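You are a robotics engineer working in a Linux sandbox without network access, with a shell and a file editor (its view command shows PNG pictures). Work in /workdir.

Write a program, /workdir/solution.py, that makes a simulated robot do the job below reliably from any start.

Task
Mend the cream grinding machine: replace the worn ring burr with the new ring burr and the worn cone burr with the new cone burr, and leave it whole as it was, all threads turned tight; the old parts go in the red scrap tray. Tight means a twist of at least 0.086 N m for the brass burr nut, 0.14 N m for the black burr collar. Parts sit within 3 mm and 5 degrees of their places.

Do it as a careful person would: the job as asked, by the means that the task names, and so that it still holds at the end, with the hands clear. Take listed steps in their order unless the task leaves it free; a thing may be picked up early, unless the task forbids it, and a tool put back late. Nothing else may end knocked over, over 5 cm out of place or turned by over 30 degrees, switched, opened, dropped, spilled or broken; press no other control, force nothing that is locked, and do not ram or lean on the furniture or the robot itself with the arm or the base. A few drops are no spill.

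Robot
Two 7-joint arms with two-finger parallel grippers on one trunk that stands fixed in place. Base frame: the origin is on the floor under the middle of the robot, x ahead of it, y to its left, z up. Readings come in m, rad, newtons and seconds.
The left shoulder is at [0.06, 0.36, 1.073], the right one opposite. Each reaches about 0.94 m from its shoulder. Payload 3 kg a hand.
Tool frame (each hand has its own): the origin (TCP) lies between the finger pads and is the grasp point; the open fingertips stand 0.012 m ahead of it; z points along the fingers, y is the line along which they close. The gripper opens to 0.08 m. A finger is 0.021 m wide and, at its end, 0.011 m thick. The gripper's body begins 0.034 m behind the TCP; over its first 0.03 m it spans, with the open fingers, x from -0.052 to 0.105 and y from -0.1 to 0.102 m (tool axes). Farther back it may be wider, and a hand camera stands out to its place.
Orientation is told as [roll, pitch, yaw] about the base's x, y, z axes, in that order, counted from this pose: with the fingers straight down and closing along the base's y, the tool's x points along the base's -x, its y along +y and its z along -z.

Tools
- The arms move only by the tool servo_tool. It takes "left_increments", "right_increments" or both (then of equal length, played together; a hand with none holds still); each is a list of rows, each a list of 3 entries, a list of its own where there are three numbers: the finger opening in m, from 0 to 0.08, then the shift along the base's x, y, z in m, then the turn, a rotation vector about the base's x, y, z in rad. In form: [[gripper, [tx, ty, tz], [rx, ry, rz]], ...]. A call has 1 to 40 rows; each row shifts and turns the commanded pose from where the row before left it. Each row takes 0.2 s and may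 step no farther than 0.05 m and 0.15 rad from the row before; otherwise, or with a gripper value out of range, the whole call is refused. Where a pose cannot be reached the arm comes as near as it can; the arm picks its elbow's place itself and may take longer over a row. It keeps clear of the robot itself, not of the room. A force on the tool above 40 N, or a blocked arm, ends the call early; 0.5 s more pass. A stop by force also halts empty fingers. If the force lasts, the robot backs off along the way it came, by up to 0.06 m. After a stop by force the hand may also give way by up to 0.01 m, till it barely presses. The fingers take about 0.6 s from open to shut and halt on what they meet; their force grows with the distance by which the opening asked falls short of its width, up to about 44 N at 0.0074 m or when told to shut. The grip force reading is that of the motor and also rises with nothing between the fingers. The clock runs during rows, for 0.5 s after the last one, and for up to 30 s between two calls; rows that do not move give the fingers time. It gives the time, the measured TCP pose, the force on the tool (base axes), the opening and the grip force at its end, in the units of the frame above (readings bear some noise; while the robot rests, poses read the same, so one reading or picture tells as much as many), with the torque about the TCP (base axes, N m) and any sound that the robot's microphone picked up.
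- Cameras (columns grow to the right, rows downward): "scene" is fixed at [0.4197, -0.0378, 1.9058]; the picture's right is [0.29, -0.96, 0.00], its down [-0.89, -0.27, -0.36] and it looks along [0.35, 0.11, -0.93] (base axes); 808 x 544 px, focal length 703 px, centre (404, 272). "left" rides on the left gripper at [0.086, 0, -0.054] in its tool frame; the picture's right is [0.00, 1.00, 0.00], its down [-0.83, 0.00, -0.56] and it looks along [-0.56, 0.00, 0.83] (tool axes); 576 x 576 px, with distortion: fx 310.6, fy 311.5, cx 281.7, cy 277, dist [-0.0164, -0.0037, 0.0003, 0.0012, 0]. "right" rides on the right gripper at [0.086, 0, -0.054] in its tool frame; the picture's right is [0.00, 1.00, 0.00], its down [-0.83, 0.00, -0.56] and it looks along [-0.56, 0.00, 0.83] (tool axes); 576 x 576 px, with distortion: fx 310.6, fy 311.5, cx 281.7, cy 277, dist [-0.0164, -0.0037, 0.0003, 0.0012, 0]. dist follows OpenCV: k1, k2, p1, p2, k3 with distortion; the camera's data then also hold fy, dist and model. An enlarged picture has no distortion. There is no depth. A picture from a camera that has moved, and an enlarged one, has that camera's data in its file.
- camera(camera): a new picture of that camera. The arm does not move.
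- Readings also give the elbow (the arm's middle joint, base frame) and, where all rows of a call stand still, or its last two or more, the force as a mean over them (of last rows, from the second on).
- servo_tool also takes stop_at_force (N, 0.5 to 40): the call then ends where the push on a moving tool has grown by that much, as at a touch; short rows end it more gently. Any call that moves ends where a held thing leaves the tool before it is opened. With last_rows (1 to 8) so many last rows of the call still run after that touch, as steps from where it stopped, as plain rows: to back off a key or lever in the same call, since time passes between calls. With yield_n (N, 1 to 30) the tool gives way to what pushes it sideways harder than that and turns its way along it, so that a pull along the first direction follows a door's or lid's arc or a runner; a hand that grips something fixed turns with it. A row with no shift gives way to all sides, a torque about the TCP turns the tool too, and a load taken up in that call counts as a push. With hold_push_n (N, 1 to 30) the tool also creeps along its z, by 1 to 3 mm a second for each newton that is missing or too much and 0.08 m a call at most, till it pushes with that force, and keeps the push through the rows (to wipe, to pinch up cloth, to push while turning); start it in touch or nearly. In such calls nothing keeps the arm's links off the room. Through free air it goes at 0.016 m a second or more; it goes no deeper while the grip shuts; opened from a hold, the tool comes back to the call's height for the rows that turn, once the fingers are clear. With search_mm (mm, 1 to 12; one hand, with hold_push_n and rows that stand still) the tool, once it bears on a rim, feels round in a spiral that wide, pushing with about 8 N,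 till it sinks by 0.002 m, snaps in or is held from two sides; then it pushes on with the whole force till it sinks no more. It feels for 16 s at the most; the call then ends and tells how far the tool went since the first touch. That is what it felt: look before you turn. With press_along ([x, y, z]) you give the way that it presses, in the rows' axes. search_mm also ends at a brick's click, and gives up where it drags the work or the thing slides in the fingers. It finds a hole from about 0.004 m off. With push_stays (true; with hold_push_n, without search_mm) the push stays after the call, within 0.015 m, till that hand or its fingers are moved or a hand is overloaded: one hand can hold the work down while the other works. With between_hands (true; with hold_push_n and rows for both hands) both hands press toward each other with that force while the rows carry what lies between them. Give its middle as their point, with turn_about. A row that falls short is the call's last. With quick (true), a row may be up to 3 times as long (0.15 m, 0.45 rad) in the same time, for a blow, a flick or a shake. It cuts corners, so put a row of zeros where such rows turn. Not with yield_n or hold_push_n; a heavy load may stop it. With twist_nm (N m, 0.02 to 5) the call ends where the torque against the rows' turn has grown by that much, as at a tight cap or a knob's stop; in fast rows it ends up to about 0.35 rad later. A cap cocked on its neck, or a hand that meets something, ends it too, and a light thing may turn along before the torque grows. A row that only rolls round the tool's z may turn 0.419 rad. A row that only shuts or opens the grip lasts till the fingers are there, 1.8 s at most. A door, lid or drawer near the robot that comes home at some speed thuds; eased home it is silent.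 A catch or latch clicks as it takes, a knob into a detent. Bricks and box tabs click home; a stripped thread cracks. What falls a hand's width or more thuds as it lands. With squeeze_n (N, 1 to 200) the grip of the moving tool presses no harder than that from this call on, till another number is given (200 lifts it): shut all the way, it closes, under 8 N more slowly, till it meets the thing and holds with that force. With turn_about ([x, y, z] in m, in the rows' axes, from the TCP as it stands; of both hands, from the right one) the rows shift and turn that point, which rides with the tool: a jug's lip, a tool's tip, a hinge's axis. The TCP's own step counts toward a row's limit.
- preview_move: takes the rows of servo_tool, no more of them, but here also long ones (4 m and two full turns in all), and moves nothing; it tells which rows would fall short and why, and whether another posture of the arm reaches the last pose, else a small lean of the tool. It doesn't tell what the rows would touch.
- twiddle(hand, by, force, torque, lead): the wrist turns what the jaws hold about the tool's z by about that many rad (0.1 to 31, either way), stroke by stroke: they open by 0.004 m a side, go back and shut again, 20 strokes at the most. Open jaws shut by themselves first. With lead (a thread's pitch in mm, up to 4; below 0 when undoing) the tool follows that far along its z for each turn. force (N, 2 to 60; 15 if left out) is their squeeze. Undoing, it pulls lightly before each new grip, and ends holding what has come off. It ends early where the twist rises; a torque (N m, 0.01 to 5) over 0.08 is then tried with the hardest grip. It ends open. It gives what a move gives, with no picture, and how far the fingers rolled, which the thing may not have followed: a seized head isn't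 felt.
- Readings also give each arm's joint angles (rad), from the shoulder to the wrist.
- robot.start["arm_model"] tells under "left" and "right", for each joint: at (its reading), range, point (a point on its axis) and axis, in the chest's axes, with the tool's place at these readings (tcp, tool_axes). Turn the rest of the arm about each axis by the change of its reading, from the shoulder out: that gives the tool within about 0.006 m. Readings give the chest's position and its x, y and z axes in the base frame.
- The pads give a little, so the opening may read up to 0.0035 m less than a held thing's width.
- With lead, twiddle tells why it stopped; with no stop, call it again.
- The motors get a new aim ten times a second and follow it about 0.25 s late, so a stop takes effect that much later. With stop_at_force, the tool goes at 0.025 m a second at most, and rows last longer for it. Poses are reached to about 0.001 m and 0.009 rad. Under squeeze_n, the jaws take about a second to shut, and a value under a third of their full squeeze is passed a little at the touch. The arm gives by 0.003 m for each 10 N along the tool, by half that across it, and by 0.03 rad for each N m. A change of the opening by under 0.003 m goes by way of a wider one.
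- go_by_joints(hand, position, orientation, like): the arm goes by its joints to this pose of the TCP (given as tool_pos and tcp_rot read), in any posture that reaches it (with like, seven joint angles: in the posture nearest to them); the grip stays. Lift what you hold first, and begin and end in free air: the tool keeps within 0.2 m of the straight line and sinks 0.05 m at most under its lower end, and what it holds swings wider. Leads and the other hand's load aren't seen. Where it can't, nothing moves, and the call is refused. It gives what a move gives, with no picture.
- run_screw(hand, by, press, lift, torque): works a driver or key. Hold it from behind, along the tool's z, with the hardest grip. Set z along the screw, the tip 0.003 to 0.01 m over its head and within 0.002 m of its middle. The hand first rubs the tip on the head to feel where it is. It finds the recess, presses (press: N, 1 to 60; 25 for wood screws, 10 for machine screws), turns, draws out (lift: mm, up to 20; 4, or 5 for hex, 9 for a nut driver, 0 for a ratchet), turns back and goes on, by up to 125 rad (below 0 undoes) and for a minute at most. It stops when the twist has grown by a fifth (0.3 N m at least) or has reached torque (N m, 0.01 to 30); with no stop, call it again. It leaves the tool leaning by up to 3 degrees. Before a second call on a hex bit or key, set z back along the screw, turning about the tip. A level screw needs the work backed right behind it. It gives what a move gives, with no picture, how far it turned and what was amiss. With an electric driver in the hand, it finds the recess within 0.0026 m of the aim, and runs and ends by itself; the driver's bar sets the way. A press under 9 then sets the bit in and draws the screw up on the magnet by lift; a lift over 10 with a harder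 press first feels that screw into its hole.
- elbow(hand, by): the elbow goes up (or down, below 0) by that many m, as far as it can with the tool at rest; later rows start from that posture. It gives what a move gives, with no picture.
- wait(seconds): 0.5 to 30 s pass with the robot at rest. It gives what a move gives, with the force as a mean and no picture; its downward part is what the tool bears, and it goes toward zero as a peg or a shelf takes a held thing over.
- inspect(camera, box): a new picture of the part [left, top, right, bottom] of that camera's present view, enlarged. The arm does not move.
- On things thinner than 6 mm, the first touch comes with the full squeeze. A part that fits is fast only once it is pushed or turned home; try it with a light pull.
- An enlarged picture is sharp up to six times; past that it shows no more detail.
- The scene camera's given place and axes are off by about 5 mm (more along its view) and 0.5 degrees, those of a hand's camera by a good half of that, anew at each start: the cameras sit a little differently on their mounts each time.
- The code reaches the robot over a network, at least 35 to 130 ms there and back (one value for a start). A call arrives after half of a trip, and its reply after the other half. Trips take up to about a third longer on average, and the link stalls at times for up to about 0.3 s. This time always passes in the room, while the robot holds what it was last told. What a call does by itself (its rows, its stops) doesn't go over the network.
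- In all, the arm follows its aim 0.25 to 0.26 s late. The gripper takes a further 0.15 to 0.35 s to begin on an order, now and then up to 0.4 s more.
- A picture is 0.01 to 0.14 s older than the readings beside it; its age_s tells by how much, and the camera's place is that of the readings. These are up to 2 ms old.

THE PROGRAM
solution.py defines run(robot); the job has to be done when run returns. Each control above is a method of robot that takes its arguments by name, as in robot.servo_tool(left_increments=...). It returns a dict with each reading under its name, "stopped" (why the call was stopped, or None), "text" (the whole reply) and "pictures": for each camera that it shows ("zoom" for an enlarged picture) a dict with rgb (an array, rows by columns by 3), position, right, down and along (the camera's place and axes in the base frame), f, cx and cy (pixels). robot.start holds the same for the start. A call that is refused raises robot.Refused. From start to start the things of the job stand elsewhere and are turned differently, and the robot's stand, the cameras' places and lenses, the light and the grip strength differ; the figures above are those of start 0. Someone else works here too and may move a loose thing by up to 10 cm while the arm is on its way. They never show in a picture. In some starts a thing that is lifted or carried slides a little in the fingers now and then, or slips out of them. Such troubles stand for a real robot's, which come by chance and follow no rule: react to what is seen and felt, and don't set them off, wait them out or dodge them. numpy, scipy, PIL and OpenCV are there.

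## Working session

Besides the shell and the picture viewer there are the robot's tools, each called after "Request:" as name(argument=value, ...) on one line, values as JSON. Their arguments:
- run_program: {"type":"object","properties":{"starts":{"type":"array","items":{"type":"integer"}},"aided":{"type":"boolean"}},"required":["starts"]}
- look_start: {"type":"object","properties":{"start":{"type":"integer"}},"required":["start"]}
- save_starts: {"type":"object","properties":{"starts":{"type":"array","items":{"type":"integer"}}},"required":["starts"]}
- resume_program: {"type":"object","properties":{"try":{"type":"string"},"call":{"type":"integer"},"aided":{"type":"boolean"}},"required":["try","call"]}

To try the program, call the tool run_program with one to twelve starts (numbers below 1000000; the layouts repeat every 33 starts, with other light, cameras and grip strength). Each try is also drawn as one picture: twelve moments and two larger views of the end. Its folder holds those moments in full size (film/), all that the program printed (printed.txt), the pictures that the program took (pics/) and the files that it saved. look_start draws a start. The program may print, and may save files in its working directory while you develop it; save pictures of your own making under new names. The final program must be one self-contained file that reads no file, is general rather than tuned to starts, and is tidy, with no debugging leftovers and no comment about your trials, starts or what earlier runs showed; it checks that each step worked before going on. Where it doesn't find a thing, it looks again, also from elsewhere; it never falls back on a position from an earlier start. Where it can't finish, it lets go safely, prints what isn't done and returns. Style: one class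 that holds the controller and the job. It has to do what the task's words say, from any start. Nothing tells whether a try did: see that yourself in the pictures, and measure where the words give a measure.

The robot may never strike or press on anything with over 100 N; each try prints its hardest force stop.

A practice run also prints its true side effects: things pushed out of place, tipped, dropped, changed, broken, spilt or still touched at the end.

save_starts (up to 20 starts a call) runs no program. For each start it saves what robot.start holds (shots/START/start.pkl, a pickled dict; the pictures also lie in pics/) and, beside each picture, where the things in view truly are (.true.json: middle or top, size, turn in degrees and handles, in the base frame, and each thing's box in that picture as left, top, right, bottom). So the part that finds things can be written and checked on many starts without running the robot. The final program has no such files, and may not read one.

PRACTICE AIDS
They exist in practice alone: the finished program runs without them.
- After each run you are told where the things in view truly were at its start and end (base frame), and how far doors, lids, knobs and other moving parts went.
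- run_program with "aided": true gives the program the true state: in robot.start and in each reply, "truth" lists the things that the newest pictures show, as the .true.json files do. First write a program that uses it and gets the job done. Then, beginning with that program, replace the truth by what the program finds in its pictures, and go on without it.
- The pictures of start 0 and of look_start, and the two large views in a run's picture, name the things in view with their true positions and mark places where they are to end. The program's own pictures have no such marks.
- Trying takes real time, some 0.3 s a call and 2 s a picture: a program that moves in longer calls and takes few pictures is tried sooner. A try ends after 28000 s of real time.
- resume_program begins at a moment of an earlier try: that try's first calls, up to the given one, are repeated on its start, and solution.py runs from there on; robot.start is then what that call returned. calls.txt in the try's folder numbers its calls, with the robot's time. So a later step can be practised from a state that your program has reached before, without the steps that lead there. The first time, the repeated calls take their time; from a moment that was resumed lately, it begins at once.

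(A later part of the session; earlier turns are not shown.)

```bash
cd /workdir && cat src/30_see.py; cat tr.py; cat build.sh
```

```text
    # ------------------------------------------------------------------ seeing

    def view(self, camera, reply):
        """The picture in a reply. A hand's camera is placed by the reading of that hand."""
        self.now.update(reply)
        picture = dict(reply["pictures"].get("zoom") or reply["pictures"][camera])
        if camera in HANDS:
            picture["position"] = self.lens_at(camera, self.measured(camera))["eye"]
        return dict(prepared(picture, *self.mount_error[camera]), camera=camera)

    def picture(self, camera):
        return self.view(camera, self.robot.camera(camera=camera))

    def lens_at(self, hand, pose):
        """The hand's camera as it stands in this pose."""
        place, axes = self.mount[hand]
        return dict(self.lens[hand], eye=pose[:3] + tool_axes(pose) @ place,
                    axes=axes @ tool_axes(pose).T)

    def close_up(self, camera, middle, radius):
        """An enlarged picture of a ball round a point, or of what lies nearest to it."""
        lens = self.lens_at(camera, self.measured(camera)) if camera in HANDS else self.lens[camera]
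        rows, columns = lens["rgb"].shape[:2]
        pixel = project(lens, middle)
        half = np.clip(lens["f"] * radius / abs((middle - lens["eye"]) @ lens["axes"][2]), 48, 270)
        x, y = np.clip([pixel.real, pixel.imag], half, [columns - half, rows - half])
        box = [int(edge) for edge in (x - half, y - half, x + half, y + half)]
        return self.view(camera, self.robot.inspect(camera=camera, box=box))

    def view_pose(self, hand, point, distance, pitch, yaw, aside=0.0):
        """The pose in which the camera has the point ahead of it, or this angle aside."""
        pose = np.array([0, 0, 0, 0, pitch, yaw], float)
        lens = self.lens_at(hand, pose)
        sight = np.array([np.sin(aside), 0, np.cos(aside)]) @ lens["axes"]
        pose[:3] = point - lens["eye"] - distance * sight
        return pose

    def in_sight(self, eye, point, without=(), margin=0.0):
        """Whether nothing stands between the eye and a point, or within the margin of that line."""
        way = point + (eye - point) * np.linspace(0, 0.8, 50)[:, None]
        return clearance(way, self.obstacles(without)).min() > margin

    def look_over(self, hand, point, distance):
        """Take the hand to where it has a free view of the point. False if it can't."""
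        ahead = self.azimuth(hand, point)
        poses = np.array([self.view_pose(hand, point, distance, pitch, ahead + yaw)
                          for yaw in (0, -0.9, 0.9, -1.7, 1.7, sum(YAW_RANGE[hand]) * 2)
                          for pitch in (0.3, 0.0, 0.55)])
        fit = (self.reach(hand, poses) > 0.005) & (self.room(hand, poses, 0.08) > 0.03)
        for pose in poses[fit]:
            if self.in_sight(self.lens_at(hand, pose)["eye"], raised(point, 0.03)):
                self.opening[hand] = 0.08
                return self.go(hand, pose)
        return False

    def find_machine(self):
        """Get a first idea of where the machine stands."""
        stack = stack_of(("collar", "hopper"))
        for attempt, level in enumerate((0.75, 0.75, 0.72, 0.78)):
            ahead = np.array([0.72, 0, level])
            sightings = [(*sweep(self.picture(camera), stack, ahead, (0.25, 0.45)), camera)
                         for camera in self.lens]
            for _, foot, camera in sorted(sightings, key=lambda sighting: -sighting[0]):
                view = self.close_up(camera, raised(foot, 0.16), 0.09)
                foot, _, seen = locate(view, stack, foot, UP, (0.005, 0.008, 0.001))
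                if seen > 0.6:
                    self.machine = foot
                    return
            for hand, side in zip(HANDS, (1, -1)):
                aside, yaw = side * (0.2 + 0.02 * attempt), -side * 0.25 * (attempt + 1)
                self.travel(hand, np.array([0.58, aside, 1.22, 0, 0, yaw]), settle=2)
        raise RuntimeError("the machine is nowhere to be seen")

    def calibration_poses(self, hand, point, count):
        """Poses from which a look at the point tells most about the camera's mount."""
        poses = np.array([self.view_pose(hand, point, *view) for view in itertools.product(
            (0.17, 0.25), (-0.3, 0.0, 0.4), self.azimuth(hand, point) + np.linspace(-1.8, 1.8, 7),
            (-0.3, 0.0, 0.3))])
        poses = poses[(self.reach(hand, poses) > 0.01) & (self.room(hand, poses, 0.08) > 0.025)]
        gains = []
        for pose in poses:
            lens = self.lens_at(hand, pose)
            seen = lens["axes"] @ (point - lens["eye"])
            slope = np.hstack([lens["axes"], np.eye(3), 2 * np.cross(np.eye(3), seen)])
            slope *= np.array([[1.0], [1.0], [0.15]]) / seen[2]
            gains.append(slope.T @ slope)
        known, chosen = np.eye(9) * 0.02, []
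        for _ in range(count):
            k = int(np.argmin([np.trace(np.linalg.inv(known + gain)) for gain in gains]))
            known, gains[k] = known + gains[k], 0 * gains[k]
            chosen.append(poses[k])
        return chosen

    def calibrate(self, hand):
        """Look at the hopper from many sides. Puts the camera right; gives the machine's foot."""
        stack = stack_of(("collar", "hopper"))
        foot, sightings = self.machine, []
        poses = self.calibration_poses(hand, raised(foot, 0.18), 10)
        overview = self.view_pose(hand, raised(foot, 0.17), 0.3, 0.0, self.azimuth(hand, foot))
        for pose in [overview, *sorted(poses[:6], key=lambda pose: pose[5]), *poses[6:]]:
            if pose is not overview:
                pose[:3] += foot - self.machine
            self.go(hand, self.within_reach(hand, pose))
            doubt = 0.005 if sightings else 0.01
            view = self.close_up(hand, raised(foot, 0.17), 0.06 + 2.5 * doubt)
            found, _, seen = locate(view, stack, foot, UP, (doubt, doubt, 0.0001))
            if seen > 0.6:
                foot, _, _ = locate(view, stack, found, UP, (0.003, 0.003, 0.0001))
                sightings.append((view, raised(foot, 0.17)))
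            if len(sightings) == 7:
                middle, *self.mount_error[hand] = mount_error(sightings)
                return raised(middle, -0.17)
        raise RuntimeError(f"the {hand} camera does not make out the machine")

    def look_round(self, yaws):
        """See from both sides which of these ways the machine faces. Gives the pictures."""
        views = []
        for hand, side in (("right", -1), ("left", 1)):
            pose = self.view_pose(hand, self.machine + [0.02, 0.17 * side, 0], 0.4, 0.3, 0.0)
            self.go(hand, self.within_reach(hand, pose))
            views.append(self.picture(hand))
        body = np.vstack([rectangle(0.049, 0.049, 0.111), rectangle(0.07, 0.0525, 0.012, -0.018)])
        _, yaw, seen = fit_flat(views, body, self.machine, (0, 0), yaws)
        if seen > 0.35:
            self.machine_yaw = yaw
        return views

    def survey(self):
        """Find the machine, the board, the tray and the new burrs."""
        self.find_machine()
        for hand, side in zip(HANDS, (1, -1)):
            x, _, z = self.shoulder[hand] + (0.54, 0, 0.2)
            self.rest[hand] = np.array([x, self.machine[1] + 0.33 * side, z, 0, 0, 0])
        feet = []
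        for hand in HANDS:
            feet.append(self.calibrate(hand))
            self.machine = np.mean(feet, 0)
        if not self.fitters():
            raise RuntimeError("the machine is out of reach")
        views = self.look_round(np.radians(range(-180, 180, 4)))
        self.board, self.board_yaw, seen = fit_flat(
            views, rectangle(*BOARD_HALF, 0.0), self.machine, (0.08, 0.12),
            self.machine_yaw + np.linspace(-0.1, 0.1, 9))
        if seen < 0.5:
            raise RuntimeError("the board cannot be made out")
        for view in views:
            pixels = project(view, self.on_board(lattice((0.12, 0.3, 0.0), 0.01)))
            colours = sample(view["rgb"], pixels[in_picture(view, pixels)])[0]
            self.board_tint[view["camera"]] = np.median(tint(colours), 0)
        if not any(self.spot_tray(view) for view in views):
            self.take_stock()
        for name in ("new ring", "new cone"):
            self.search(name)

    def take_stock(self):
        """See anew where the machine, the tray and the loose parts are."""
        self.place_machine(self.fitters()[-1], thorough=True)
        if not any(self.spot_tray(self.picture(hand)) for hand in self.viewpoints(self.tray)):
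            raise RuntimeError("the scrap tray is nowhere to be seen")
        for name, (foot, _) in list(self.loose.items()):
            self.search(name, foot)

    def spot_tray(self, view):
        """Look for the red tray in a picture. True if it is there."""
        red = (tint(view["rgb"]) - self.board_tint[view["camera"]])[..., 1] > 0.45
        _, _, sizes, middles = cv2.connectedComponentsWithStats(red.astype(np.uint8))
        for k in 1 + np.argsort(-sizes[1:, cv2.CC_STAT_AREA])[:2]:
            guess = raised(on_level(view, complex(*middles[k]), self.machine[2] + 0.015), -0.015)
            rim = rectangle(*np.array(TRAY_HALF) - 0.0015, TRAY_HEIGHT)
            yaws = np.radians(range(-90, 90, 4))
            middle, yaw, seen = fit_flat([view], rim, guess, (0.03, 0.03), yaws)
            if seen > 0.45:
                self.tray, self.tray_yaw = middle, yaw
                return True
        return False

    def likeness(self, view, name):
        """For each pixel, how like the part's its colour is."""
        mean, spread = TINTS[name.split()[0]]
        apart = (tint(view["rgb"]) - self.board_tint[view["camera"]] - mean) / spread
        return np.exp(-0.5 * np.sum(apart ** 2, -1)).astype(np.float32)

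    def has_colour(self, view, name, foot, axis):
        """Whether the picture has the part's colour where it would show the part."""
        mask = covered(view, surface(name, foot, axis))
        return mask.any() and self.likeness(view, name)[mask].mean() > 0.08

    def is_mistaken(self, view, name, foot, axis):
        """Whether a part can't be here: it would be in the machine, or hide edges that show."""
        if clearance(surface(name, foot, axis), self.machine_boxes()).min() < -0.004:
            return True
        if np.linalg.norm(foot - raised(self.machine, 0.13)) > 0.06:
            return False
        pieces, turn = BARE_MACHINE + stack_of(self.fitted), standing(axis)
        base = locate(view, pieces, self.machine, UP, (0.001, 0.0003, 0.0001))[0]
        marks = placed_outline(view, pieces, base, UP)
        hidden = marks[is_hidden((marks[:, 0] - foot) @ turn, (view["eye"] - foot) @ turn,
                                 [(kind_of(name), 0.0)])]
        return len(hidden) > 20 and share_seen(view, hidden, 3.0) > 0.55

    def look_at(self, hand, name, foot, axis, doubt):
        """Look closely for a loose part near this place. True if it is there."""
        shape, kind = shape_of(name), kind_of(name)
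        piece, middle = [(kind, 0.0)], middle_of(name, foot, axis)
        view = self.close_up(hand, middle, size_of(name) + 3 * doubt)
        found = locate(view, piece, foot, axis, (doubt, 0.002, 0.05))
        expected = np.linalg.norm(found[0] - foot) < 0.003 and name in self.loose
        if found[2] < 0.8 and self.has_colour(view, name, foot, axis):
            other = locate_any_way_up(view, kind, middle, doubt)
            if other[2] > max(found[2] + 0.08, 0.65) and self.has_colour(view, name, *other[:2]):
                found = other
        if found[2] < (0.45 if expected else 0.65) or not self.has_colour(view, name, *found[:2]) \
                or self.is_mistaken(view, name, *found[:2]):
            return False
        if is_reversed(view, kind, *found[:2], axis):
            found = locate(view, piece, found[0] + found[1] * shape["height"], -found[1],
                           (0.002, 0.002, 0.09))
        foot, axis, seen = found
        level = resting(name, np.r_[foot[:2], self.ground(foot)], axis)
        if abs(axis[2]) > 0.96 and abs(foot[2] - level[0][2]) < 0.005:
            settled = locate(view, piece, *level, (0.002, 0.0005, 0.001))
            if abs(axis[2]) > 0.995 or settled[2] > seen - 0.05:
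                foot, axis = settled[0], level[1]
        self.loose[name] = (foot, axis)
        return True

    def spot_part(self, hand, name):
        """Look for a loose part anywhere in the hand's view. True if it is there."""
        shape = shape_of(name)
        view = self.picture(hand)
        halves = np.array(BOARD_HALF) + (0.12, 0.2)
        spots = self.on_board(lattice((*halves, 0.0), 0.002))
        spots[:, 2] = self.ground(spots)
        if "hopper" in self.loose and self.loose["hopper"][1][2] > 0.99:  # it may lie on the lid
            lid, hopper = self.loose["hopper"][0], SHAPES["hopper"]
            over = np.linalg.norm((spots - lid)[:, :2], axis=1) < hopper["radius"]
            spots[over, 2] = lid[2] + hopper["height"]
        pixels = project(view, raised(spots, shape["height"] / 2))
        rows = 2 * int(halves[0] / 0.002) + 1
        chart = sample(self.likeness(view, name), pixels.reshape(rows, -1))
        hollow = [other for other in self.loose if shape_of(other).get("bore", 0) > shape["radius"]]
        others = self.obstacles(without=(name, *hollow)) + self.surroundings()
        ranked = []
        for k, score in blobs(chart, shape["radius"] / 0.002)[:25]:
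            middle = raised(spots[k], shape["height"] / 2)
            if clearance(middle, others) > 0.004 \
                    and self.in_sight(view["eye"], middle, (name, *hollow)) \
                    and all(np.linalg.norm(middle - place) > 0.04 for place in self.dead_ends):
                marks = placed_outline(view, [(kind_of(name), 0.0)], spots[k], UP)
                shifts = lattice((0.009, 0.009, 0.0), 0.0015)
                fit = match(view, marks, shifts, 1.2)
                ranked.append((score + fit.max(), spots[k] + 0.5 * shifts[np.argmax(fit)]))
        ranked.sort(key=lambda pair: -pair[0])
        return any(self.look_at(hand, name, foot, UP, 0.006) for _, foot in ranked[:3])

    def viewpoints(self, near=None):
        """Take a hand to one good view after another, and give that hand each time."""
        looks = [] if near is None else [(near, 0.3)]
        looks += [(self.on_board((x, y, 0)), distance) for x, y, distance in (
            (0, 0.17, 0.38), (0, -0.17, 0.38), (0.1, 0, 0.3), (-0.14, 0, 0.3), (0.08, 0.1, 0.26),
            (-0.05, 0.1, 0.26), (0, -0.1, 0.26), (0, 0.36, 0.32), (0, -0.36, 0.32))]
        for point, distance in looks:
            for hand in sorted(HANDS, key=lambda h: np.linalg.norm(self.shoulder[h] - point)):
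                if self.look_over(hand, point, distance):
                    yield hand
                    break

    def search(self, name, near=None):
        """Look everywhere for a part, first where it was last."""
        last = self.loose.pop(name, None)
        for hand in self.viewpoints(near):
            if (last and self.look_at(hand, name, *last, 0.004)) or self.spot_part(hand, name):
                return
            last = None
        raise RuntimeError(f"the {name} is nowhere to be seen within reach")

    def look_at_machine(self, hand, name, doubt=0.0015, aside=0.0):
        """A close picture of the machine's top, from over a part that is or may be on it."""
        shape = shape_of(name)
        top = shape["seat"] + shape["height"]
        pose = np.r_[raised(self.machine, max(top, 0.15) + 0.035 + 4 * doubt), 0, 0,
                     self.azimuth(hand, self.machine) + aside]
        self.set_fingers(hand, 0.08)
        self.go(hand, self.within_reach(hand, pose))
        half = (max(top, 0.165) - 0.112) / 2
        return self.close_up(hand, raised(self.machine, 0.112 + half), half + 0.02 + 3 * doubt)

    def place_machine(self, hand, thorough=False):
        """Measure the machine's place anew, and which way it faces if it has moved."""
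        pieces = stack_of(self.fitted[3:]) or BARE_MACHINE + stack_of(self.fitted)
        before = self.machine
        for doubt, aside in ((0.0015, 0.0), (0.005, 0.8), (0.035, -0.8), (0.0015, 0.4)):
            view = self.look_at_machine(hand, (self.fitted or ["cone"])[-1], doubt, aside)
            foot, _, seen = locate(view, pieces, self.machine, UP, (doubt, 0.0003, 0.0001))
            if seen > 0.6:
                self.machine = np.r_[foot[:2], self.machine[2]]
                if doubt < 0.01:
                    break
        else:
            print("the machine is hard to make out")
        if thorough or np.linalg.norm(self.machine - before) > 0.002:
            self.look_round(self.machine_yaw + np.radians(range(-48, 49, 4)))

    def find_on_machine(self, hand, name, secured=False):
        """Look whether a part is on the machine. If it is home and was secured, it is fitted."""
        shape, piece = shape_of(name), [(kind_of(name), 0.0)]
        view = self.look_at_machine(hand, name)
        home = raised(self.machine, shape["seat"])
        sightings = []
        for lift in np.arange(0, shape["clear"] - shape["seat"], 0.008):
            below = [(kind, seat - shape["seat"] - lift)
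                     for kind, seat in BARE_MACHINE + stack_of(self.fitted)]
            found = locate(view, piece, raised(home, lift), UP,
                           (0.002, 0.003, 0.09) if lift else (0.001, 0.002, 0.04), below)
            if found[2] > 0.58 and found[0][2] > home[2] - 0.003 \
                    and (found[2] > 0.8 or self.has_colour(view, name, *found[:2])) \
                    and not self.is_mistaken(view, name, *found[:2]):
                sightings.append(found)
                if found[2] > 0.8:
                    break
        self.perched.pop(name, None)
        if not sightings:
            return self.look_at(hand, name, raised(self.machine, 0.115), UP, 0.018)
        foot, axis, _ = max(sightings, key=lambda found: found[2])
        off = (foot - home) / (0.008, 0.008, 0.002)  # the machine may have shifted with it
        if secured and np.linalg.norm(off) < 1 and lean_of(axis) < 0.06:
            self.fitted.append(name)
        else:
            self.perched[name] = foot
        return True

    def look_in_hand(self, hand):
        """Measure how the held part sits in the fingers. Gives its foot and its axis."""
        name = self.held[hand]
        shape, piece = shape_of(name), [(kind_of(name), 0.0)]
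        pose = self.measured(hand)
        axes = tool_axes(pose)
        foot, axis = pose[:3] + axes @ self.in_hand[hand][0], axes @ self.in_hand[hand][1]
        middle = raised(middle_of(name, foot, axis), -0.1 * shape["height"])
        view = self.close_up(hand, middle, 1.2 * size_of(name) + 0.008)
        found = locate(view, piece, foot, axis, (0.002, 0.003, 0.05))
        for slid in np.array([0.0, 0.15, 0.3, 0.45]) * shape["height"]:
            if found[2] < 0.78:
                other = locate(view, piece, raised(foot, -slid), axis, (0.003, 0.003, 0.13))
                found = max(found, other, key=lambda each: each[2])
        if found[2] > 0.55:
            foot, axis, _ = found
            self.in_hand[hand] = ((foot - pose[:3]) @ axes, axis @ axes)
        return foot, axis


def plant(self, name, target):
    """Draw the part to the target under a fingertip."""
    for attempt in range(4):
        here = self.loose[name]
        if np.linalg.norm((here[0] - target)[:2]) < 0.004:
            return True
        self.loose[name] = (target, UP)
        keep, self.drag_way = self.drag_way, lambda *a: 0
        options = {h: self.pinning_pose(h, name) for h in HANDS}
        self.drag_way = keep
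        self.loose[name] = here
        options = {h: o for h, o in options.items() if o}
        if not options:
            print("PLANT no pose")
            return False
        hand = max(options, key=lambda h: options[h][0])
        end = options[hand][1]
        begin = end + np.r_[(here[0] - target)[:2], 0, 0, 0, 0]
        corner = end + (-0.01, 0.06, 0, 0, 0, 0) if begin[0] < end[0] - 0.09 else (begin + end) / 2
        way = np.vstack([np.linspace(begin, corner, 5), np.linspace(corner, end, 4)])
        print("PLANT", hand, options[hand], self.room(hand, way, 0.08, name), self.reach(hand, way))
        if self.room(hand, way, 0.08, name).min() < 0 or self.reach(hand, way).min() < 0:
            return False
        self.set_fingers(hand, 0.08)
        self.go(hand, raised(begin, 0.06))
        if self.feel_down(hand, name, raised(begin, 0.004)) and self.feel(hand, -0.01, speed=0.006):
            self.travel(hand, raised(self.aim[hand], -0.002), 0.01)
            self.travel(hand, [self.aim[hand] + (corner - begin), self.aim[hand] + (end - begin)], 0.02, stop_at_force=10.0)
            self.loose[name] = (here[0] + (self.measured(hand) - begin)[:3] * (1, 1, 0), UP)
        self.back_up(hand)
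        self.blocked = []
        self.find(hand, name)
        print("PLANTED", self.loose[name][0] - self.machine, self.loose[name][1])
        if self.loose[name][1][2] < 0.99:
            return True
    return True


def mend(self):
    self.survey()
    self.bring("hopper", "board")
    self.bring("collar", "board")
    name = "new cone"
    keep = self.bare_board
    self.bare_board = lambda n, g: (lambda s, gaps: (s[s[:, 1] > self.machine[1] + 0.25], gaps[s[:, 1] > self.machine[1] + 0.25]))(*keep(n, g))
    self.move("new ring", "board")
    self.bare_board = keep
    for dx, dy in TARGETS:
        if not plant(self, name, self.machine + (dx, dy, 0)):
            continue
        for _ in range(6):
            before = self.loose[name][0]
            self.move(name, "board")
            print("MOVED", before - self.machine, self.loose[name][0] - self.machine, self.loose[name][1])
            if self.loose[name][0][0] - self.machine[0] < 0.05 and self.loose[name][1][2] > 0.99:
                break


BurrChange.mend = mend
#!/bin/sh
# build.sh [final]
cd /workdir
last=src/90_dev.py; [ "$1" = final ] && last=src/80_run.py
cat src/00_head.py src/05_pictures.py src/10_motion.py src/20_plan.py src/30_see.py src/40_job.py $last > solution.py && python3 -c "import solution"
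```

```bash
cd /workdir && rm -rf src_rake && cp -r src src_rake && cp src_037/00_head.py src_037/20_plan.py src_037/40_job.py src_037/90_dev.py src/ && diff -r src_037 src; sh build.sh final && cp solution.py old/final_038a.py && rm -rf src_038a && cp -r src src_038a; cat bf5.py; cat plantest.py; cat as2.py | head -60; cat ed.py; cat mkres.py; cat src/90_dev.py
```

```text
diff -r src_037/10_motion.py src/10_motion.py
42,43c42,43
<             rows = max(np.linalg.norm(change[:3]) / (speed * ROW_TIME),
<                        np.linalg.norm(change[3:]) / turn)
---
>             angle = np.hypot(abs(change[3]) + abs(change[5]), change[4])  # at the most
>             rows = max(np.linalg.norm(change[:3]) / (speed * ROW_TIME), angle / turn)
diff -r src_037/30_see.py src/30_see.py
326c326,327
<         if secured and np.linalg.norm(foot - home) < 0.002 and lean_of(axis) < 0.06:
---
>         off = (foot - home) / (0.008, 0.008, 0.002)  # the machine may have shifted with it
>         if secured and np.linalg.norm(off) < 1 and lean_of(axis) < 0.06:
# brute force: can a fingertip get beside the part, and in which directions could it push?
import sys,time,numpy as np,solution as S,plantest
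np.set_printoptions(precision=3,suppress=True,linewidth=200)
rng=np.random.default_rng(0)
lay=int(sys.argv[1]); mode=sys.argv[2]
j=plantest.setup(lay); j.fitted=[]; name='new cone'; R=0.016
def best(hand,foot,mode):
    az=j.azimuth(hand,foot); lo,hi=az+np.array(S.YAW_RANGE[hand])
    def build(v):
        poses=np.c_[0*v[:,:3],v[:,:3]]; ax=S.tool_axes(poses)
        if mode=='grip': side=0*v[:,3]; op=0.03
        else: side=np.sign(v[:,3])*0.025; op=0.08
        # the neck's middle lies 6 mm ahead of the TCP, off to one side
        poses[:,:3]=S.raised(foot,0.0195)-0.0105*ax[...,2]-side[:,None]*ax[...,1]-np.clip(v[:,4:5],-1,1)*0.007*ax[...,0]
        tips,body=j.hand_points(poses,op)
        g=np.min([j.reach(hand,poses),j.room(hand,poses,op,name),tips[...,2].min(1)-foot[2]+0.002,
                  (0.6-np.abs(ax[:,2,1]))*0.05,(hi-v[:,2])*.1,(v[:,2]-lo)*.1],0)
        return g,poses
    v=rng.uniform([-1,-1.1,lo,-1,-1],[1,1.1,hi,1,1],(1500,5))
    for s in (0.2,0.2,0.1,0.1,0.05,0.05,0.03,0.015,0.01):
        g,p=build(v); k=np.argsort(-g)[:12]
        v=np.vstack([v[k],(v[k,None]+rng.normal(size=(12,25,5))*s*np.array([1,1,1,1,4])).reshape(-1,5)])
    g,p=build(v); return g.max(),p[np.argmax(g)]
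print(lay,j.machine,mode,'dy from .10 to -.04')
for dx in (0.15,0.13,0.11,0.09,0.075):
    row=''
    for dy in np.arange(0.10,-0.041,-0.02):
        foot=j.machine+(dx,dy,0); j.loose={name:(foot,S.UP)}
        row+='%5.0f'%(1000*max(best(h,foot,mode)[0] for h in S.HANDS))
    print(dx,row,flush=True)
foot=j.machine+(0.112,0.049,0); j.loose={name:(foot,S.UP)}; g,p=best('left',foot,'grip'); print(g,p,S.tool_axes(p)[2])
import pickle, json, time, sys, numpy as np, solution as S
np.set_printoptions(precision=3,suppress=True,linewidth=200)
class R: Refused=Exception
TRUE = {"hopper": "bean hopper", "collar": "black burr collar", "new ring": "new ring burr", "new cone": "new cone burr"}
def setup(i):
    r=R(); r.start=pickle.load(open(f'shots/{i}/start.pkl','rb'))
    T={}
    for c in ['scene','left','right']:
        for t in json.load(open(f'shots/{i}/pics/000_{c}.true.json'))['things']: T[t['name']]=t
    j=S.BurrChange(r)
    foot=lambda n: np.r_[T[TRUE[n]]['centre'][:2],T[TRUE[n]]['foot_top_z'][0]]
    j.machine=foot('collar')-0.114*S.UP; j.tray=np.array(T['scrap']['top'])-0.004*S.UP
    j.board=j.machine+(0.02,0,0)
    for n in('new ring','new cone'):
        t=T[TRUE[n]]
        if t['tilt']>3:
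            a=np.radians(t['tilt']); axis=np.array([-np.sin(a),0,np.cos(a)])
            j.loose[n]=(np.array(t['centre'])-0.012*axis,axis)
        else: j.loose[n]=(foot(n),S.UP)
    return j
def hold(j,h,n):
    j.held[h]=n; j.in_hand[h]=(np.array([0,0,S.shape_of(n)['grip']]),np.array([0,0,-1.]))
if __name__=='__main__':
  for i in (map(int,sys.argv[1:]) if len(sys.argv)>1 else range(33)):
    j=setup(i)
    t0=time.time(); out=[]
    f=j.fitters(); h=f[-1]
    for n in reversed(S.OLD_BUILD):
        j.fitted.remove(n); hold(j,h,n)
        if n.startswith('worn'):
            if h!='right':
                p=j.free_spot(h,n,['right']); out.append(('stage',(p-np.r_[j.machine,0,0,0])[[0,1,5]].round(2).tolist()))
            hold(j,'right',n)
            p=j.tray_pose('right',n); ref=j.tray
        else: p=j.free_spot(h,n,f); ref=j.machine
        if p is None: out.append((n,None)); continue
        j.loose[n]=(np.r_[p[:2],j.ground(p[:3])],S.UP); out.append((n,(p-np.r_[ref,0,0,0])[[0,1,3,4,5]].round(3).tolist()))
    o2=[]
    for n in S.NEW_BUILD:
        o={hh:j.pick_pose(hh,n) for hh in S.HANDS}
        o2.append((n,{k[0]:(round(float(v[0]),3),v[1][3:5].round(1).tolist()) for k,v in o.items() if v}))
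        if not any(o[hh] for hh in f) and any(o.values()):
            hh=[k for k in o if o[k]][0]; hold(j,hh,n); p=j.free_spot(hh,n,f)
            j.loose[n]=(np.r_[p[:2],j.ground(p[:3])],S.UP)
            o={hh:j.pick_pose(hh,n) for hh in f}
            o2.append(('over',(p[:2]-j.machine[:2]).round(2).tolist(),{k[0]:(round(float(v[0]),3),v[1][3:5].round(1).tolist()) for k,v in o.items() if v}))
        j.loose.pop(n); j.fitted.append(n)
    print(i,j.machine[:2],f,f'{time.time()-t0:.1f}s',[o for o in out if o[0].startswith(("worn","stage")) or o[1] is None],'\n     ',[o for o in o2 if o[0] in('new cone','new ring','over') or not o[1]],flush=True)
import time, numpy as np, solution as S, plantest
np.set_printoptions(precision=3,suppress=True,linewidth=200)
j=plantest.setup(32); j.fitted=[]; z=j.machine[2]
j.loose={n: (np.array([x, y, z + 0.004 * n.startswith("worn")]), S.UP) for n, x, y in (
        ("hopper", 0.699, -0.206), ("nut", 0.687, 0.116), ("collar", 0.673, -0.341), ("worn ring", 0.857, -0.324),
        ("worn cone", 0.841, -0.256), ("new ring", 0.799, 0.177), ("new cone", 0.875, 0.009))}
for p in ((0.875,0.009),(0.85,0.0),(0.87,-0.07),(0.85,-0.09),(0.90,0.04),(0.85,0.02)):
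    j.loose['new cone']=(np.array([*p,z]),S.UP)
    for h in S.HANDS:
        t=time.time(); o=j.pinning_pose(h,'new cone'); t=time.time()-t
        if o: print(p,h,round(o[0]*1000,1),o[1],j.drag_way(h,'new cone',o[1],0.08),round(t,1))
        else: print(p,h,None,round(t,1))
def sub(p, a, b, n=1):
    s=open(p).read(); assert s.count(a)>=1,(p,a); assert n==0 or s.count(a)==n,(p,a,s.count(a)); open(p,'w').write(s.replace(a,b))
def swap(p, start, end, new):
    s=open(p).read(); a=s.index(start); b=s.index(end,a+1) if end else len(s); open(p,'w').write(s[:a]+new+s[b:])
H,P,M,L,E,J,D=['src/'+f for f in('00_head.py','05_pictures.py','10_motion.py','20_plan.py','30_see.py','40_job.py','90_dev.py')]
# mkres.py run pic tailfile : dev build that begins with the state of a picture
import sys, idx, subprocess
subprocess.run(['sh','build.sh'])
r=idx.load('runs/'+sys.argv[1])[int(sys.argv[2])]
s=open('solution.py').read().replace('STATE = None\n','STATE = %r\n'%r['state'])
open('solution.py','w').write(s+open(sys.argv[3]).read())


import base64, pickle, json, sys, traceback, builtins, time


class Spy:
    """Development only: logs every call."""
    def __init__(self, robot):
        self.r, self.start, self.Refused, self.job, self.n, self.pics = robot, robot.start, robot.Refused, None, 0, 0
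        self.log = open("log.txt", "w")
        self.cpu = time.process_time()

    def say(self, *a):
        self.log.write(" ".join(str(x) for x in a) + "\n")
        self.log.flush()

    def __getattr__(self, method):
        def call(**k):
            spent = time.process_time() - self.cpu
            r = getattr(self.r, method)(**k)
            self.cpu = time.process_time()
            self.n += 1
            job = self.job
            frames = [f for f in traceback.extract_stack()[:-1] if f.name not in ("run", "<module>", "servo", "travel", "<genexpr>", "<listcomp>", "wrapped")]
            names = [f.name for f in frames]
            where = ">".join(names[names.index("bring") + 1:] if "bring" in names else names[-3:])
            cpu = f" cpu{spent:.1f}" if spent > 1.5 else ""
            if r.get("pictures"):
                job.now.update(r)
                for cam, p in r["pictures"].items():
                    h = k.get("camera")
                    meta = {a: (b.tolist() if hasattr(b, "tolist") else b) for a, b in p.items() if a != "rgb"}
                    rec = dict(k=self.pics, call=self.n, tag=where, hand=h, kind=cam, meta=meta, truth=r.get("truth"),
                               pose=job.measured(h).tolist() if h != "scene" else None, width=job.now.get(str(h) + "_width"),
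                               build=list(job.fitted), held=dict(job.held), mount=np.array(job.mount_error[h]).tolist(),
                               machine=None if job.machine is None else job.machine.tolist(), tint=job.board_tint[h].tolist() if h in job.board_tint else None)
                    state = {a: b for a, b in job.__dict__.items() if a not in ("robot", "now", "lens") and not callable(b)}
                    state["lens"] = {c: dict(v, rgb=v["rgb"].shape, edges={}) for c, v in job.lens.items()}
                    rec["state"] = base64.b64encode(pickle.dumps(state)).decode()
                    with open("index.jsonl", "a") as f:
                        f.write(json.dumps(rec) + "\n")
                    self.pics += 1
                    self.truth = r.get("truth") or []
                    self.say(f"  #{self.n} PIC {self.pics - 1} {h} {cam} {where}{cpu}")
            elif method == "servo_tool":
                h = "left" if "left_increments" in k else "right"
                rows = k[h + "_increments"]
                goal = job.aim[h][:3] + np.sum([x[1] for x in rows], 0)
                opts = {a: b for a, b in k.items() if "increments" not in a}
                extra = [l for l in r["text"].split("\n") if not l.startswith(("time", "left_", "right_", "chest", "left joints", "right joints", "stops so far"))]
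                err = np.round((np.array(r[h + "_tool_pos"]) - goal) * 1000, 1).tolist()
                self.say(f"  #{self.n} {r['time']} {where} {h[0]} n{len(rows)} p{r[h + '_tool_pos']} e{err} r{r[h + '_tcp_rot']} F{r.get(h + '_mean force') or r[h + '_ft_force']} T{r[h + '_torque'][2]} E{np.round(r[h + '_elbow'], 2).tolist()} w{r[h + '_width']} g{r[h + '_grasp_force']} {opts or ''} {' | '.join(e[:260] for e in extra)}{cpu}")
            else:
                h = k["hand"]
                self.say(f"  #{self.n} {r['time']} {method} {k} p{r[h + '_tool_pos']} aim{job.aim[h][:3]} E{job.now[h + '_elbow']} -> {r[h + '_elbow']}", [l for l in r["text"].split("\n") if not l.startswith(("time", "left_", "right_", "chest", "left joints", "right joints", "stops so far"))])
            return r
        return call


STATE = None


def run(robot):
    global print, locate, fit_flat
    spy = Spy(robot)
    if STATE is None:
        job = BurrChange(spy)
    else:
        job = object.__new__(BurrChange)
        job.__dict__.update(pickle.loads(base64.b64decode(STATE)), robot=spy, now=dict(robot.start))
        for v in job.lens.values():
            v["rgb"] = np.zeros(v["rgb"], np.uint8)
    spy.job = job
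    np.set_printoptions(precision=4, suppress=True, linewidth=200)

    def print(*a):
        builtins.print(*a)
        spy.say("SAY", *a)
    plain = locate

    def locate(view, pieces, foot, axis, spread, hiding=()):
        found = plain(view, pieces, foot, axis, spread, hiding)
        if sys._getframe(1).f_code.co_name != "<listcomp>" and not (sys._getframe(1).f_code.co_name == "locate_any_way_up" and spread[1] == 0.003):
            true = [(t["name"], t["centre"], t["foot_top_z"][0], t["tilt"]) for t in getattr(spy, "truth", []) if "foot_top_z" in t and pieces[-1][0] in t["name"] and "lid" not in t["name"] and np.hypot(*(t["centre"][:2] - found[0][:2])) < 0.05]
            spy.say("      locate", [p[0] for p in pieces], spread, "foot", found[0], "moved", np.round((found[0] - foot) * 1000, 1), "lean", round(np.degrees(lean_of(found[1])), 1), "seen", round(found[2], 2), true or "")
        return found

    flat = fit_flat

    def fit_flat(*a):
        found = flat(*a)
        spy.say("      fit_flat", found[0], np.round(found[1:], 3))
        return found

    def trace(name):
        inner = getattr(job, name)

        def wrapped(*a, **k):
            if name in ("bring", "fit", "pick", "drag", "lift_off", "search", "set_down"):
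                spy.say("BEGIN", name, *[getattr(x, "__name__", x) for x in a])
            out = inner(*a, **k)
            if name not in ("bring", "fit", "pick", "drag", "lift_off", "set_down"):
                spy.say("    ->", name, [x for x in a if isinstance(x, str)], out, *([job.machine, job.machine_yaw, job.board, job.board_yaw, job.tray, job.tray_yaw, job.loose, job.mount_error] if name == "survey" else [round(job.machine_yaw, 3)] if name == "place_machine" else []))
            return out
        setattr(job, name, wrapped)
    for name in "bring fit pick drag lift_off search set_down look_at spot_part spot_tray has_colour is_mistaken find_on_machine survey calibrate place_machine".split():
        trace(name)
    try:
        job.run()
    except Exception:
        print(traceback.format_exc())
```

```bash
cd /workdir && ls runs | tail -25; cat c.sh; cat pv.py; sed -n 300,360p src/05_pictures.py
```

```text
036_start392
036_start393
036_start394
036_start405
036_start438
036_start471
037_start550
037_start551
037_start552
037_start553
037_start554
037_start555
037_start556
037_start557
037_start558
037_start559
037_start560
037_start561
038_start556
038_start560
039_start560
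040_start560
041_start560
042_start560
043_start560
#!/bin/bash
# c.sh run first last : compact log lines between two call numbers
f=$(ls -d runs/$1 | tail -1)/log.txt
awk -v a=$2 -v b=$3 '/^  #/{n=substr($1,2)+0} n>=a && n<=b' $f | sed -E "s/(fetch|put_down|lift_off|fit|set_down|pick|find)>([a-z_]+>[a-z_])/\2/; s/(fetch|put_down|lift_off|fit|set_down|pick|find)>([a-z_]+>[a-z_])/\2/; s/>set_fingers//; s/>close_up//; s/; the commanded pose is now the measured one//; s/the force on the tool changed by as much as was asked/F/; s/the torque grew by the amount asked/T/; s/stopped in row/row/; s/ \((left|right) hand\)//; s/\{.*\} //; s/, /,/g; s/\(0\.[0-9]*,0\.[0-9]*,0\.[0-9]*\) foot/foot/; s/ burr//g; s/^ +//" | cut -c1-${W:-200}
# pv.py out cols size run:k run:k ...
import sys, glob, idx, cv2, numpy as np
out,cols,size=sys.argv[1],int(sys.argv[2]),int(sys.argv[3])
ims=[]
for a in sys.argv[4:]:
    run,ks=a.split(':'); run=sorted(glob.glob('runs/'+run))[-1]; recs=idx.load(run)
    for k in ks.split(','):
        r=recs[int(k)]; im=cv2.imread(r['file'])
        if r['hand']!='scene': im=im[::-1,::-1].copy()
        s=size/max(im.shape[:2]); im=cv2.resize(im,None,fx=s,fy=s,interpolation=cv2.INTER_AREA if s<1 else cv2.INTER_CUBIC)
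        c=np.zeros((size,size,3),np.uint8); c[:im.shape[0],:im.shape[1]]=im[:size,:size]
        t=f"{run[5:].replace('start','')}:{k} {r['hand'][0]} {r['tag'].replace('>close_up','').split('>')[-1]}"
        cv2.putText(c,t,(4,14),0,0.45,(0,0,0),3); cv2.putText(c,t,(4,14),0,0.45,(0,255,255),1); ims.append(c)
while len(ims)%cols: ims.append(np.zeros_like(ims[0]))
cv2.imwrite(out,np.vstack([np.hstack(ims[i:i+cols]) for i in range(0,len(ims),cols)]))
    """A mask of the pixels inside the hull of the points."""
    pixels = project(view, points)
    mask = np.zeros(view["rgb"].shape[:2], np.uint8)
    cv2.fillConvexPoly(mask, cv2.convexHull(np.c_[pixels.real, pixels.imag].astype(np.int32)), 1)
    return mask > 0


def blobs(likeness, radius):
    """Indices and scores of the round patches of this radius (in cells), the best first."""
    means = []
    for size in (int(radius), int(1.8 * radius)):
        disc = cv2.getStructuringElement(cv2.MORPH_ELLIPSE, (2 * size + 1,) * 2).astype(np.float32)
        means.append(cv2.filter2D(likeness, -1, disc / disc.sum()))
    score = 1.9 * means[0] - 2.0 * means[1]
    peaks = (score == cv2.dilate(score, np.ones((2 * int(radius) + 1,) * 2))) & (score > 0.03)
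    return sorted(zip(np.flatnonzero(peaks), score[peaks]), key=lambda pair: -pair[1])


def mount_error(sightings):
    """From several sightings (view, point) of one point: the point, and what is amiss with the
    camera's place and axes."""
    first = sightings[0][1]
    slopes, misses = [np.diag(1 / np.repeat([0.05, 0.003, 0.007], 3))], [np.zeros(9)]
    for view, point in sightings:
        seen = view["axes"] @ (point - view["eye"])
        ray = seen / np.linalg.norm(seen)
        weight = (np.eye(3) - 0.7 * np.outer(ray, ray)) / (0.0006 * np.linalg.norm(seen))
        slopes.append(weight @ np.hstack([view["axes"], -np.eye(3), np.cross(np.eye(3), seen).T]))
        misses.append(weight @ view["axes"] @ (point - first))
    found = np.linalg.lstsq(np.vstack(slopes), np.concatenate(misses), rcond=None)[0]
    return first + found[:3], found[3:6], found[6:]


class BurrChange:
    """Drives the robot through the job."""

    def __init__(self, robot):
        self.robot = robot
        self.now = dict(robot.start)
        chest = np.array(self.now["chest position"])
        self.shoulder = {h: chest + self.now["arm_model"][h]["point"][0] for h in HANDS}
        self.lens = {camera: prepared(picture) for camera, picture in self.now["pictures"].items()}
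        self.mount_error = {camera: (np.zeros(3), np.zeros(3)) for camera in self.lens}
        self.board_tint = {}
        self.aim = {h: self.measured(h) for h in HANDS}
        self.mount = {h: ((self.lens[h]["eye"] - self.aim[h][:3]) @ tool_axes(self.aim[h]),
                          self.lens[h]["axes"] @ tool_axes(self.aim[h])) for h in HANDS}
        self.rest = {}  # where each hand waits while the other works
        self.opening = {h: 0.08 for h in HANDS}
        self.held = {h: None for h in HANDS}
        self.slanted = {h: False for h in HANDS}  # whether the grip is not square to the part
        self.in_hand = {}  # foot and axis of the held part, in the tool frame
        self.machine = self.board = self.tray = None
        self.machine_yaw = self.board_yaw = self.tray_yaw = self.hopper_yaw = 0.0
        self.fitted = list(OLD_BUILD)
        self.perched = {}  # foot of a part that is on the shaft but not home or not tight
        self.loose = {}  # foot and axis of the parts that lie about
        self.blocked = []  # points at which something unforeseen was felt
        self.failed_poses = {h: [] for h in HANDS}
        self.dead_ends = []  # places at which a part seemed to be, but no hand can get at it
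```

```bash
cd /workdir && (time python3 bf5.py 32 grip) 2>&1 | tail -12 > b1.txt & cd /workdir && (python3 bf5.py 32 push 2>&1 | tail -8 > b2.txt); wait; cat /workdir/b1.txt /workdir/b2.txt
```

```text
32 [ 0.763 -0.04   0.752] grip dy from .10 to -.04
0.15     2   -5  -11  -18  -20  -11   -6   -2
0.13     7    2   -3   -8  -11   -7   -2    2
0.11    13   10    3   -3  -10   -7   -3    2
0.09    16   12   10    2   -8  -12   -6    5
0.075    18   14    6   -1   -8  -15   -6   -1
-0.0009101805573379362 [ 0.87   0.01   0.783 -0.517  0.64   1.274] [ 0.598 -0.396 -0.697]

real	1m38.887s
user	1m33.981s
sys	0m3.067s
32 [ 0.763 -0.04   0.752] push dy from .10 to -.04
0.15     4   -3   -7  -15  -16  -10   -6   -2
0.13     9    3   -0   -9  -10   -7   -2    0
0.11    11    7    1   -6   -9   -7   -3    1
0.09    18   13    7   -0   -9  -10   -5    1
0.075    19   15    8   -1   -8  -13   -6   -1
-0.0009101805573379362 [ 0.87   0.01   0.783 -0.517  0.64   1.274] [ 0.598 -0.396 -0.697]
```

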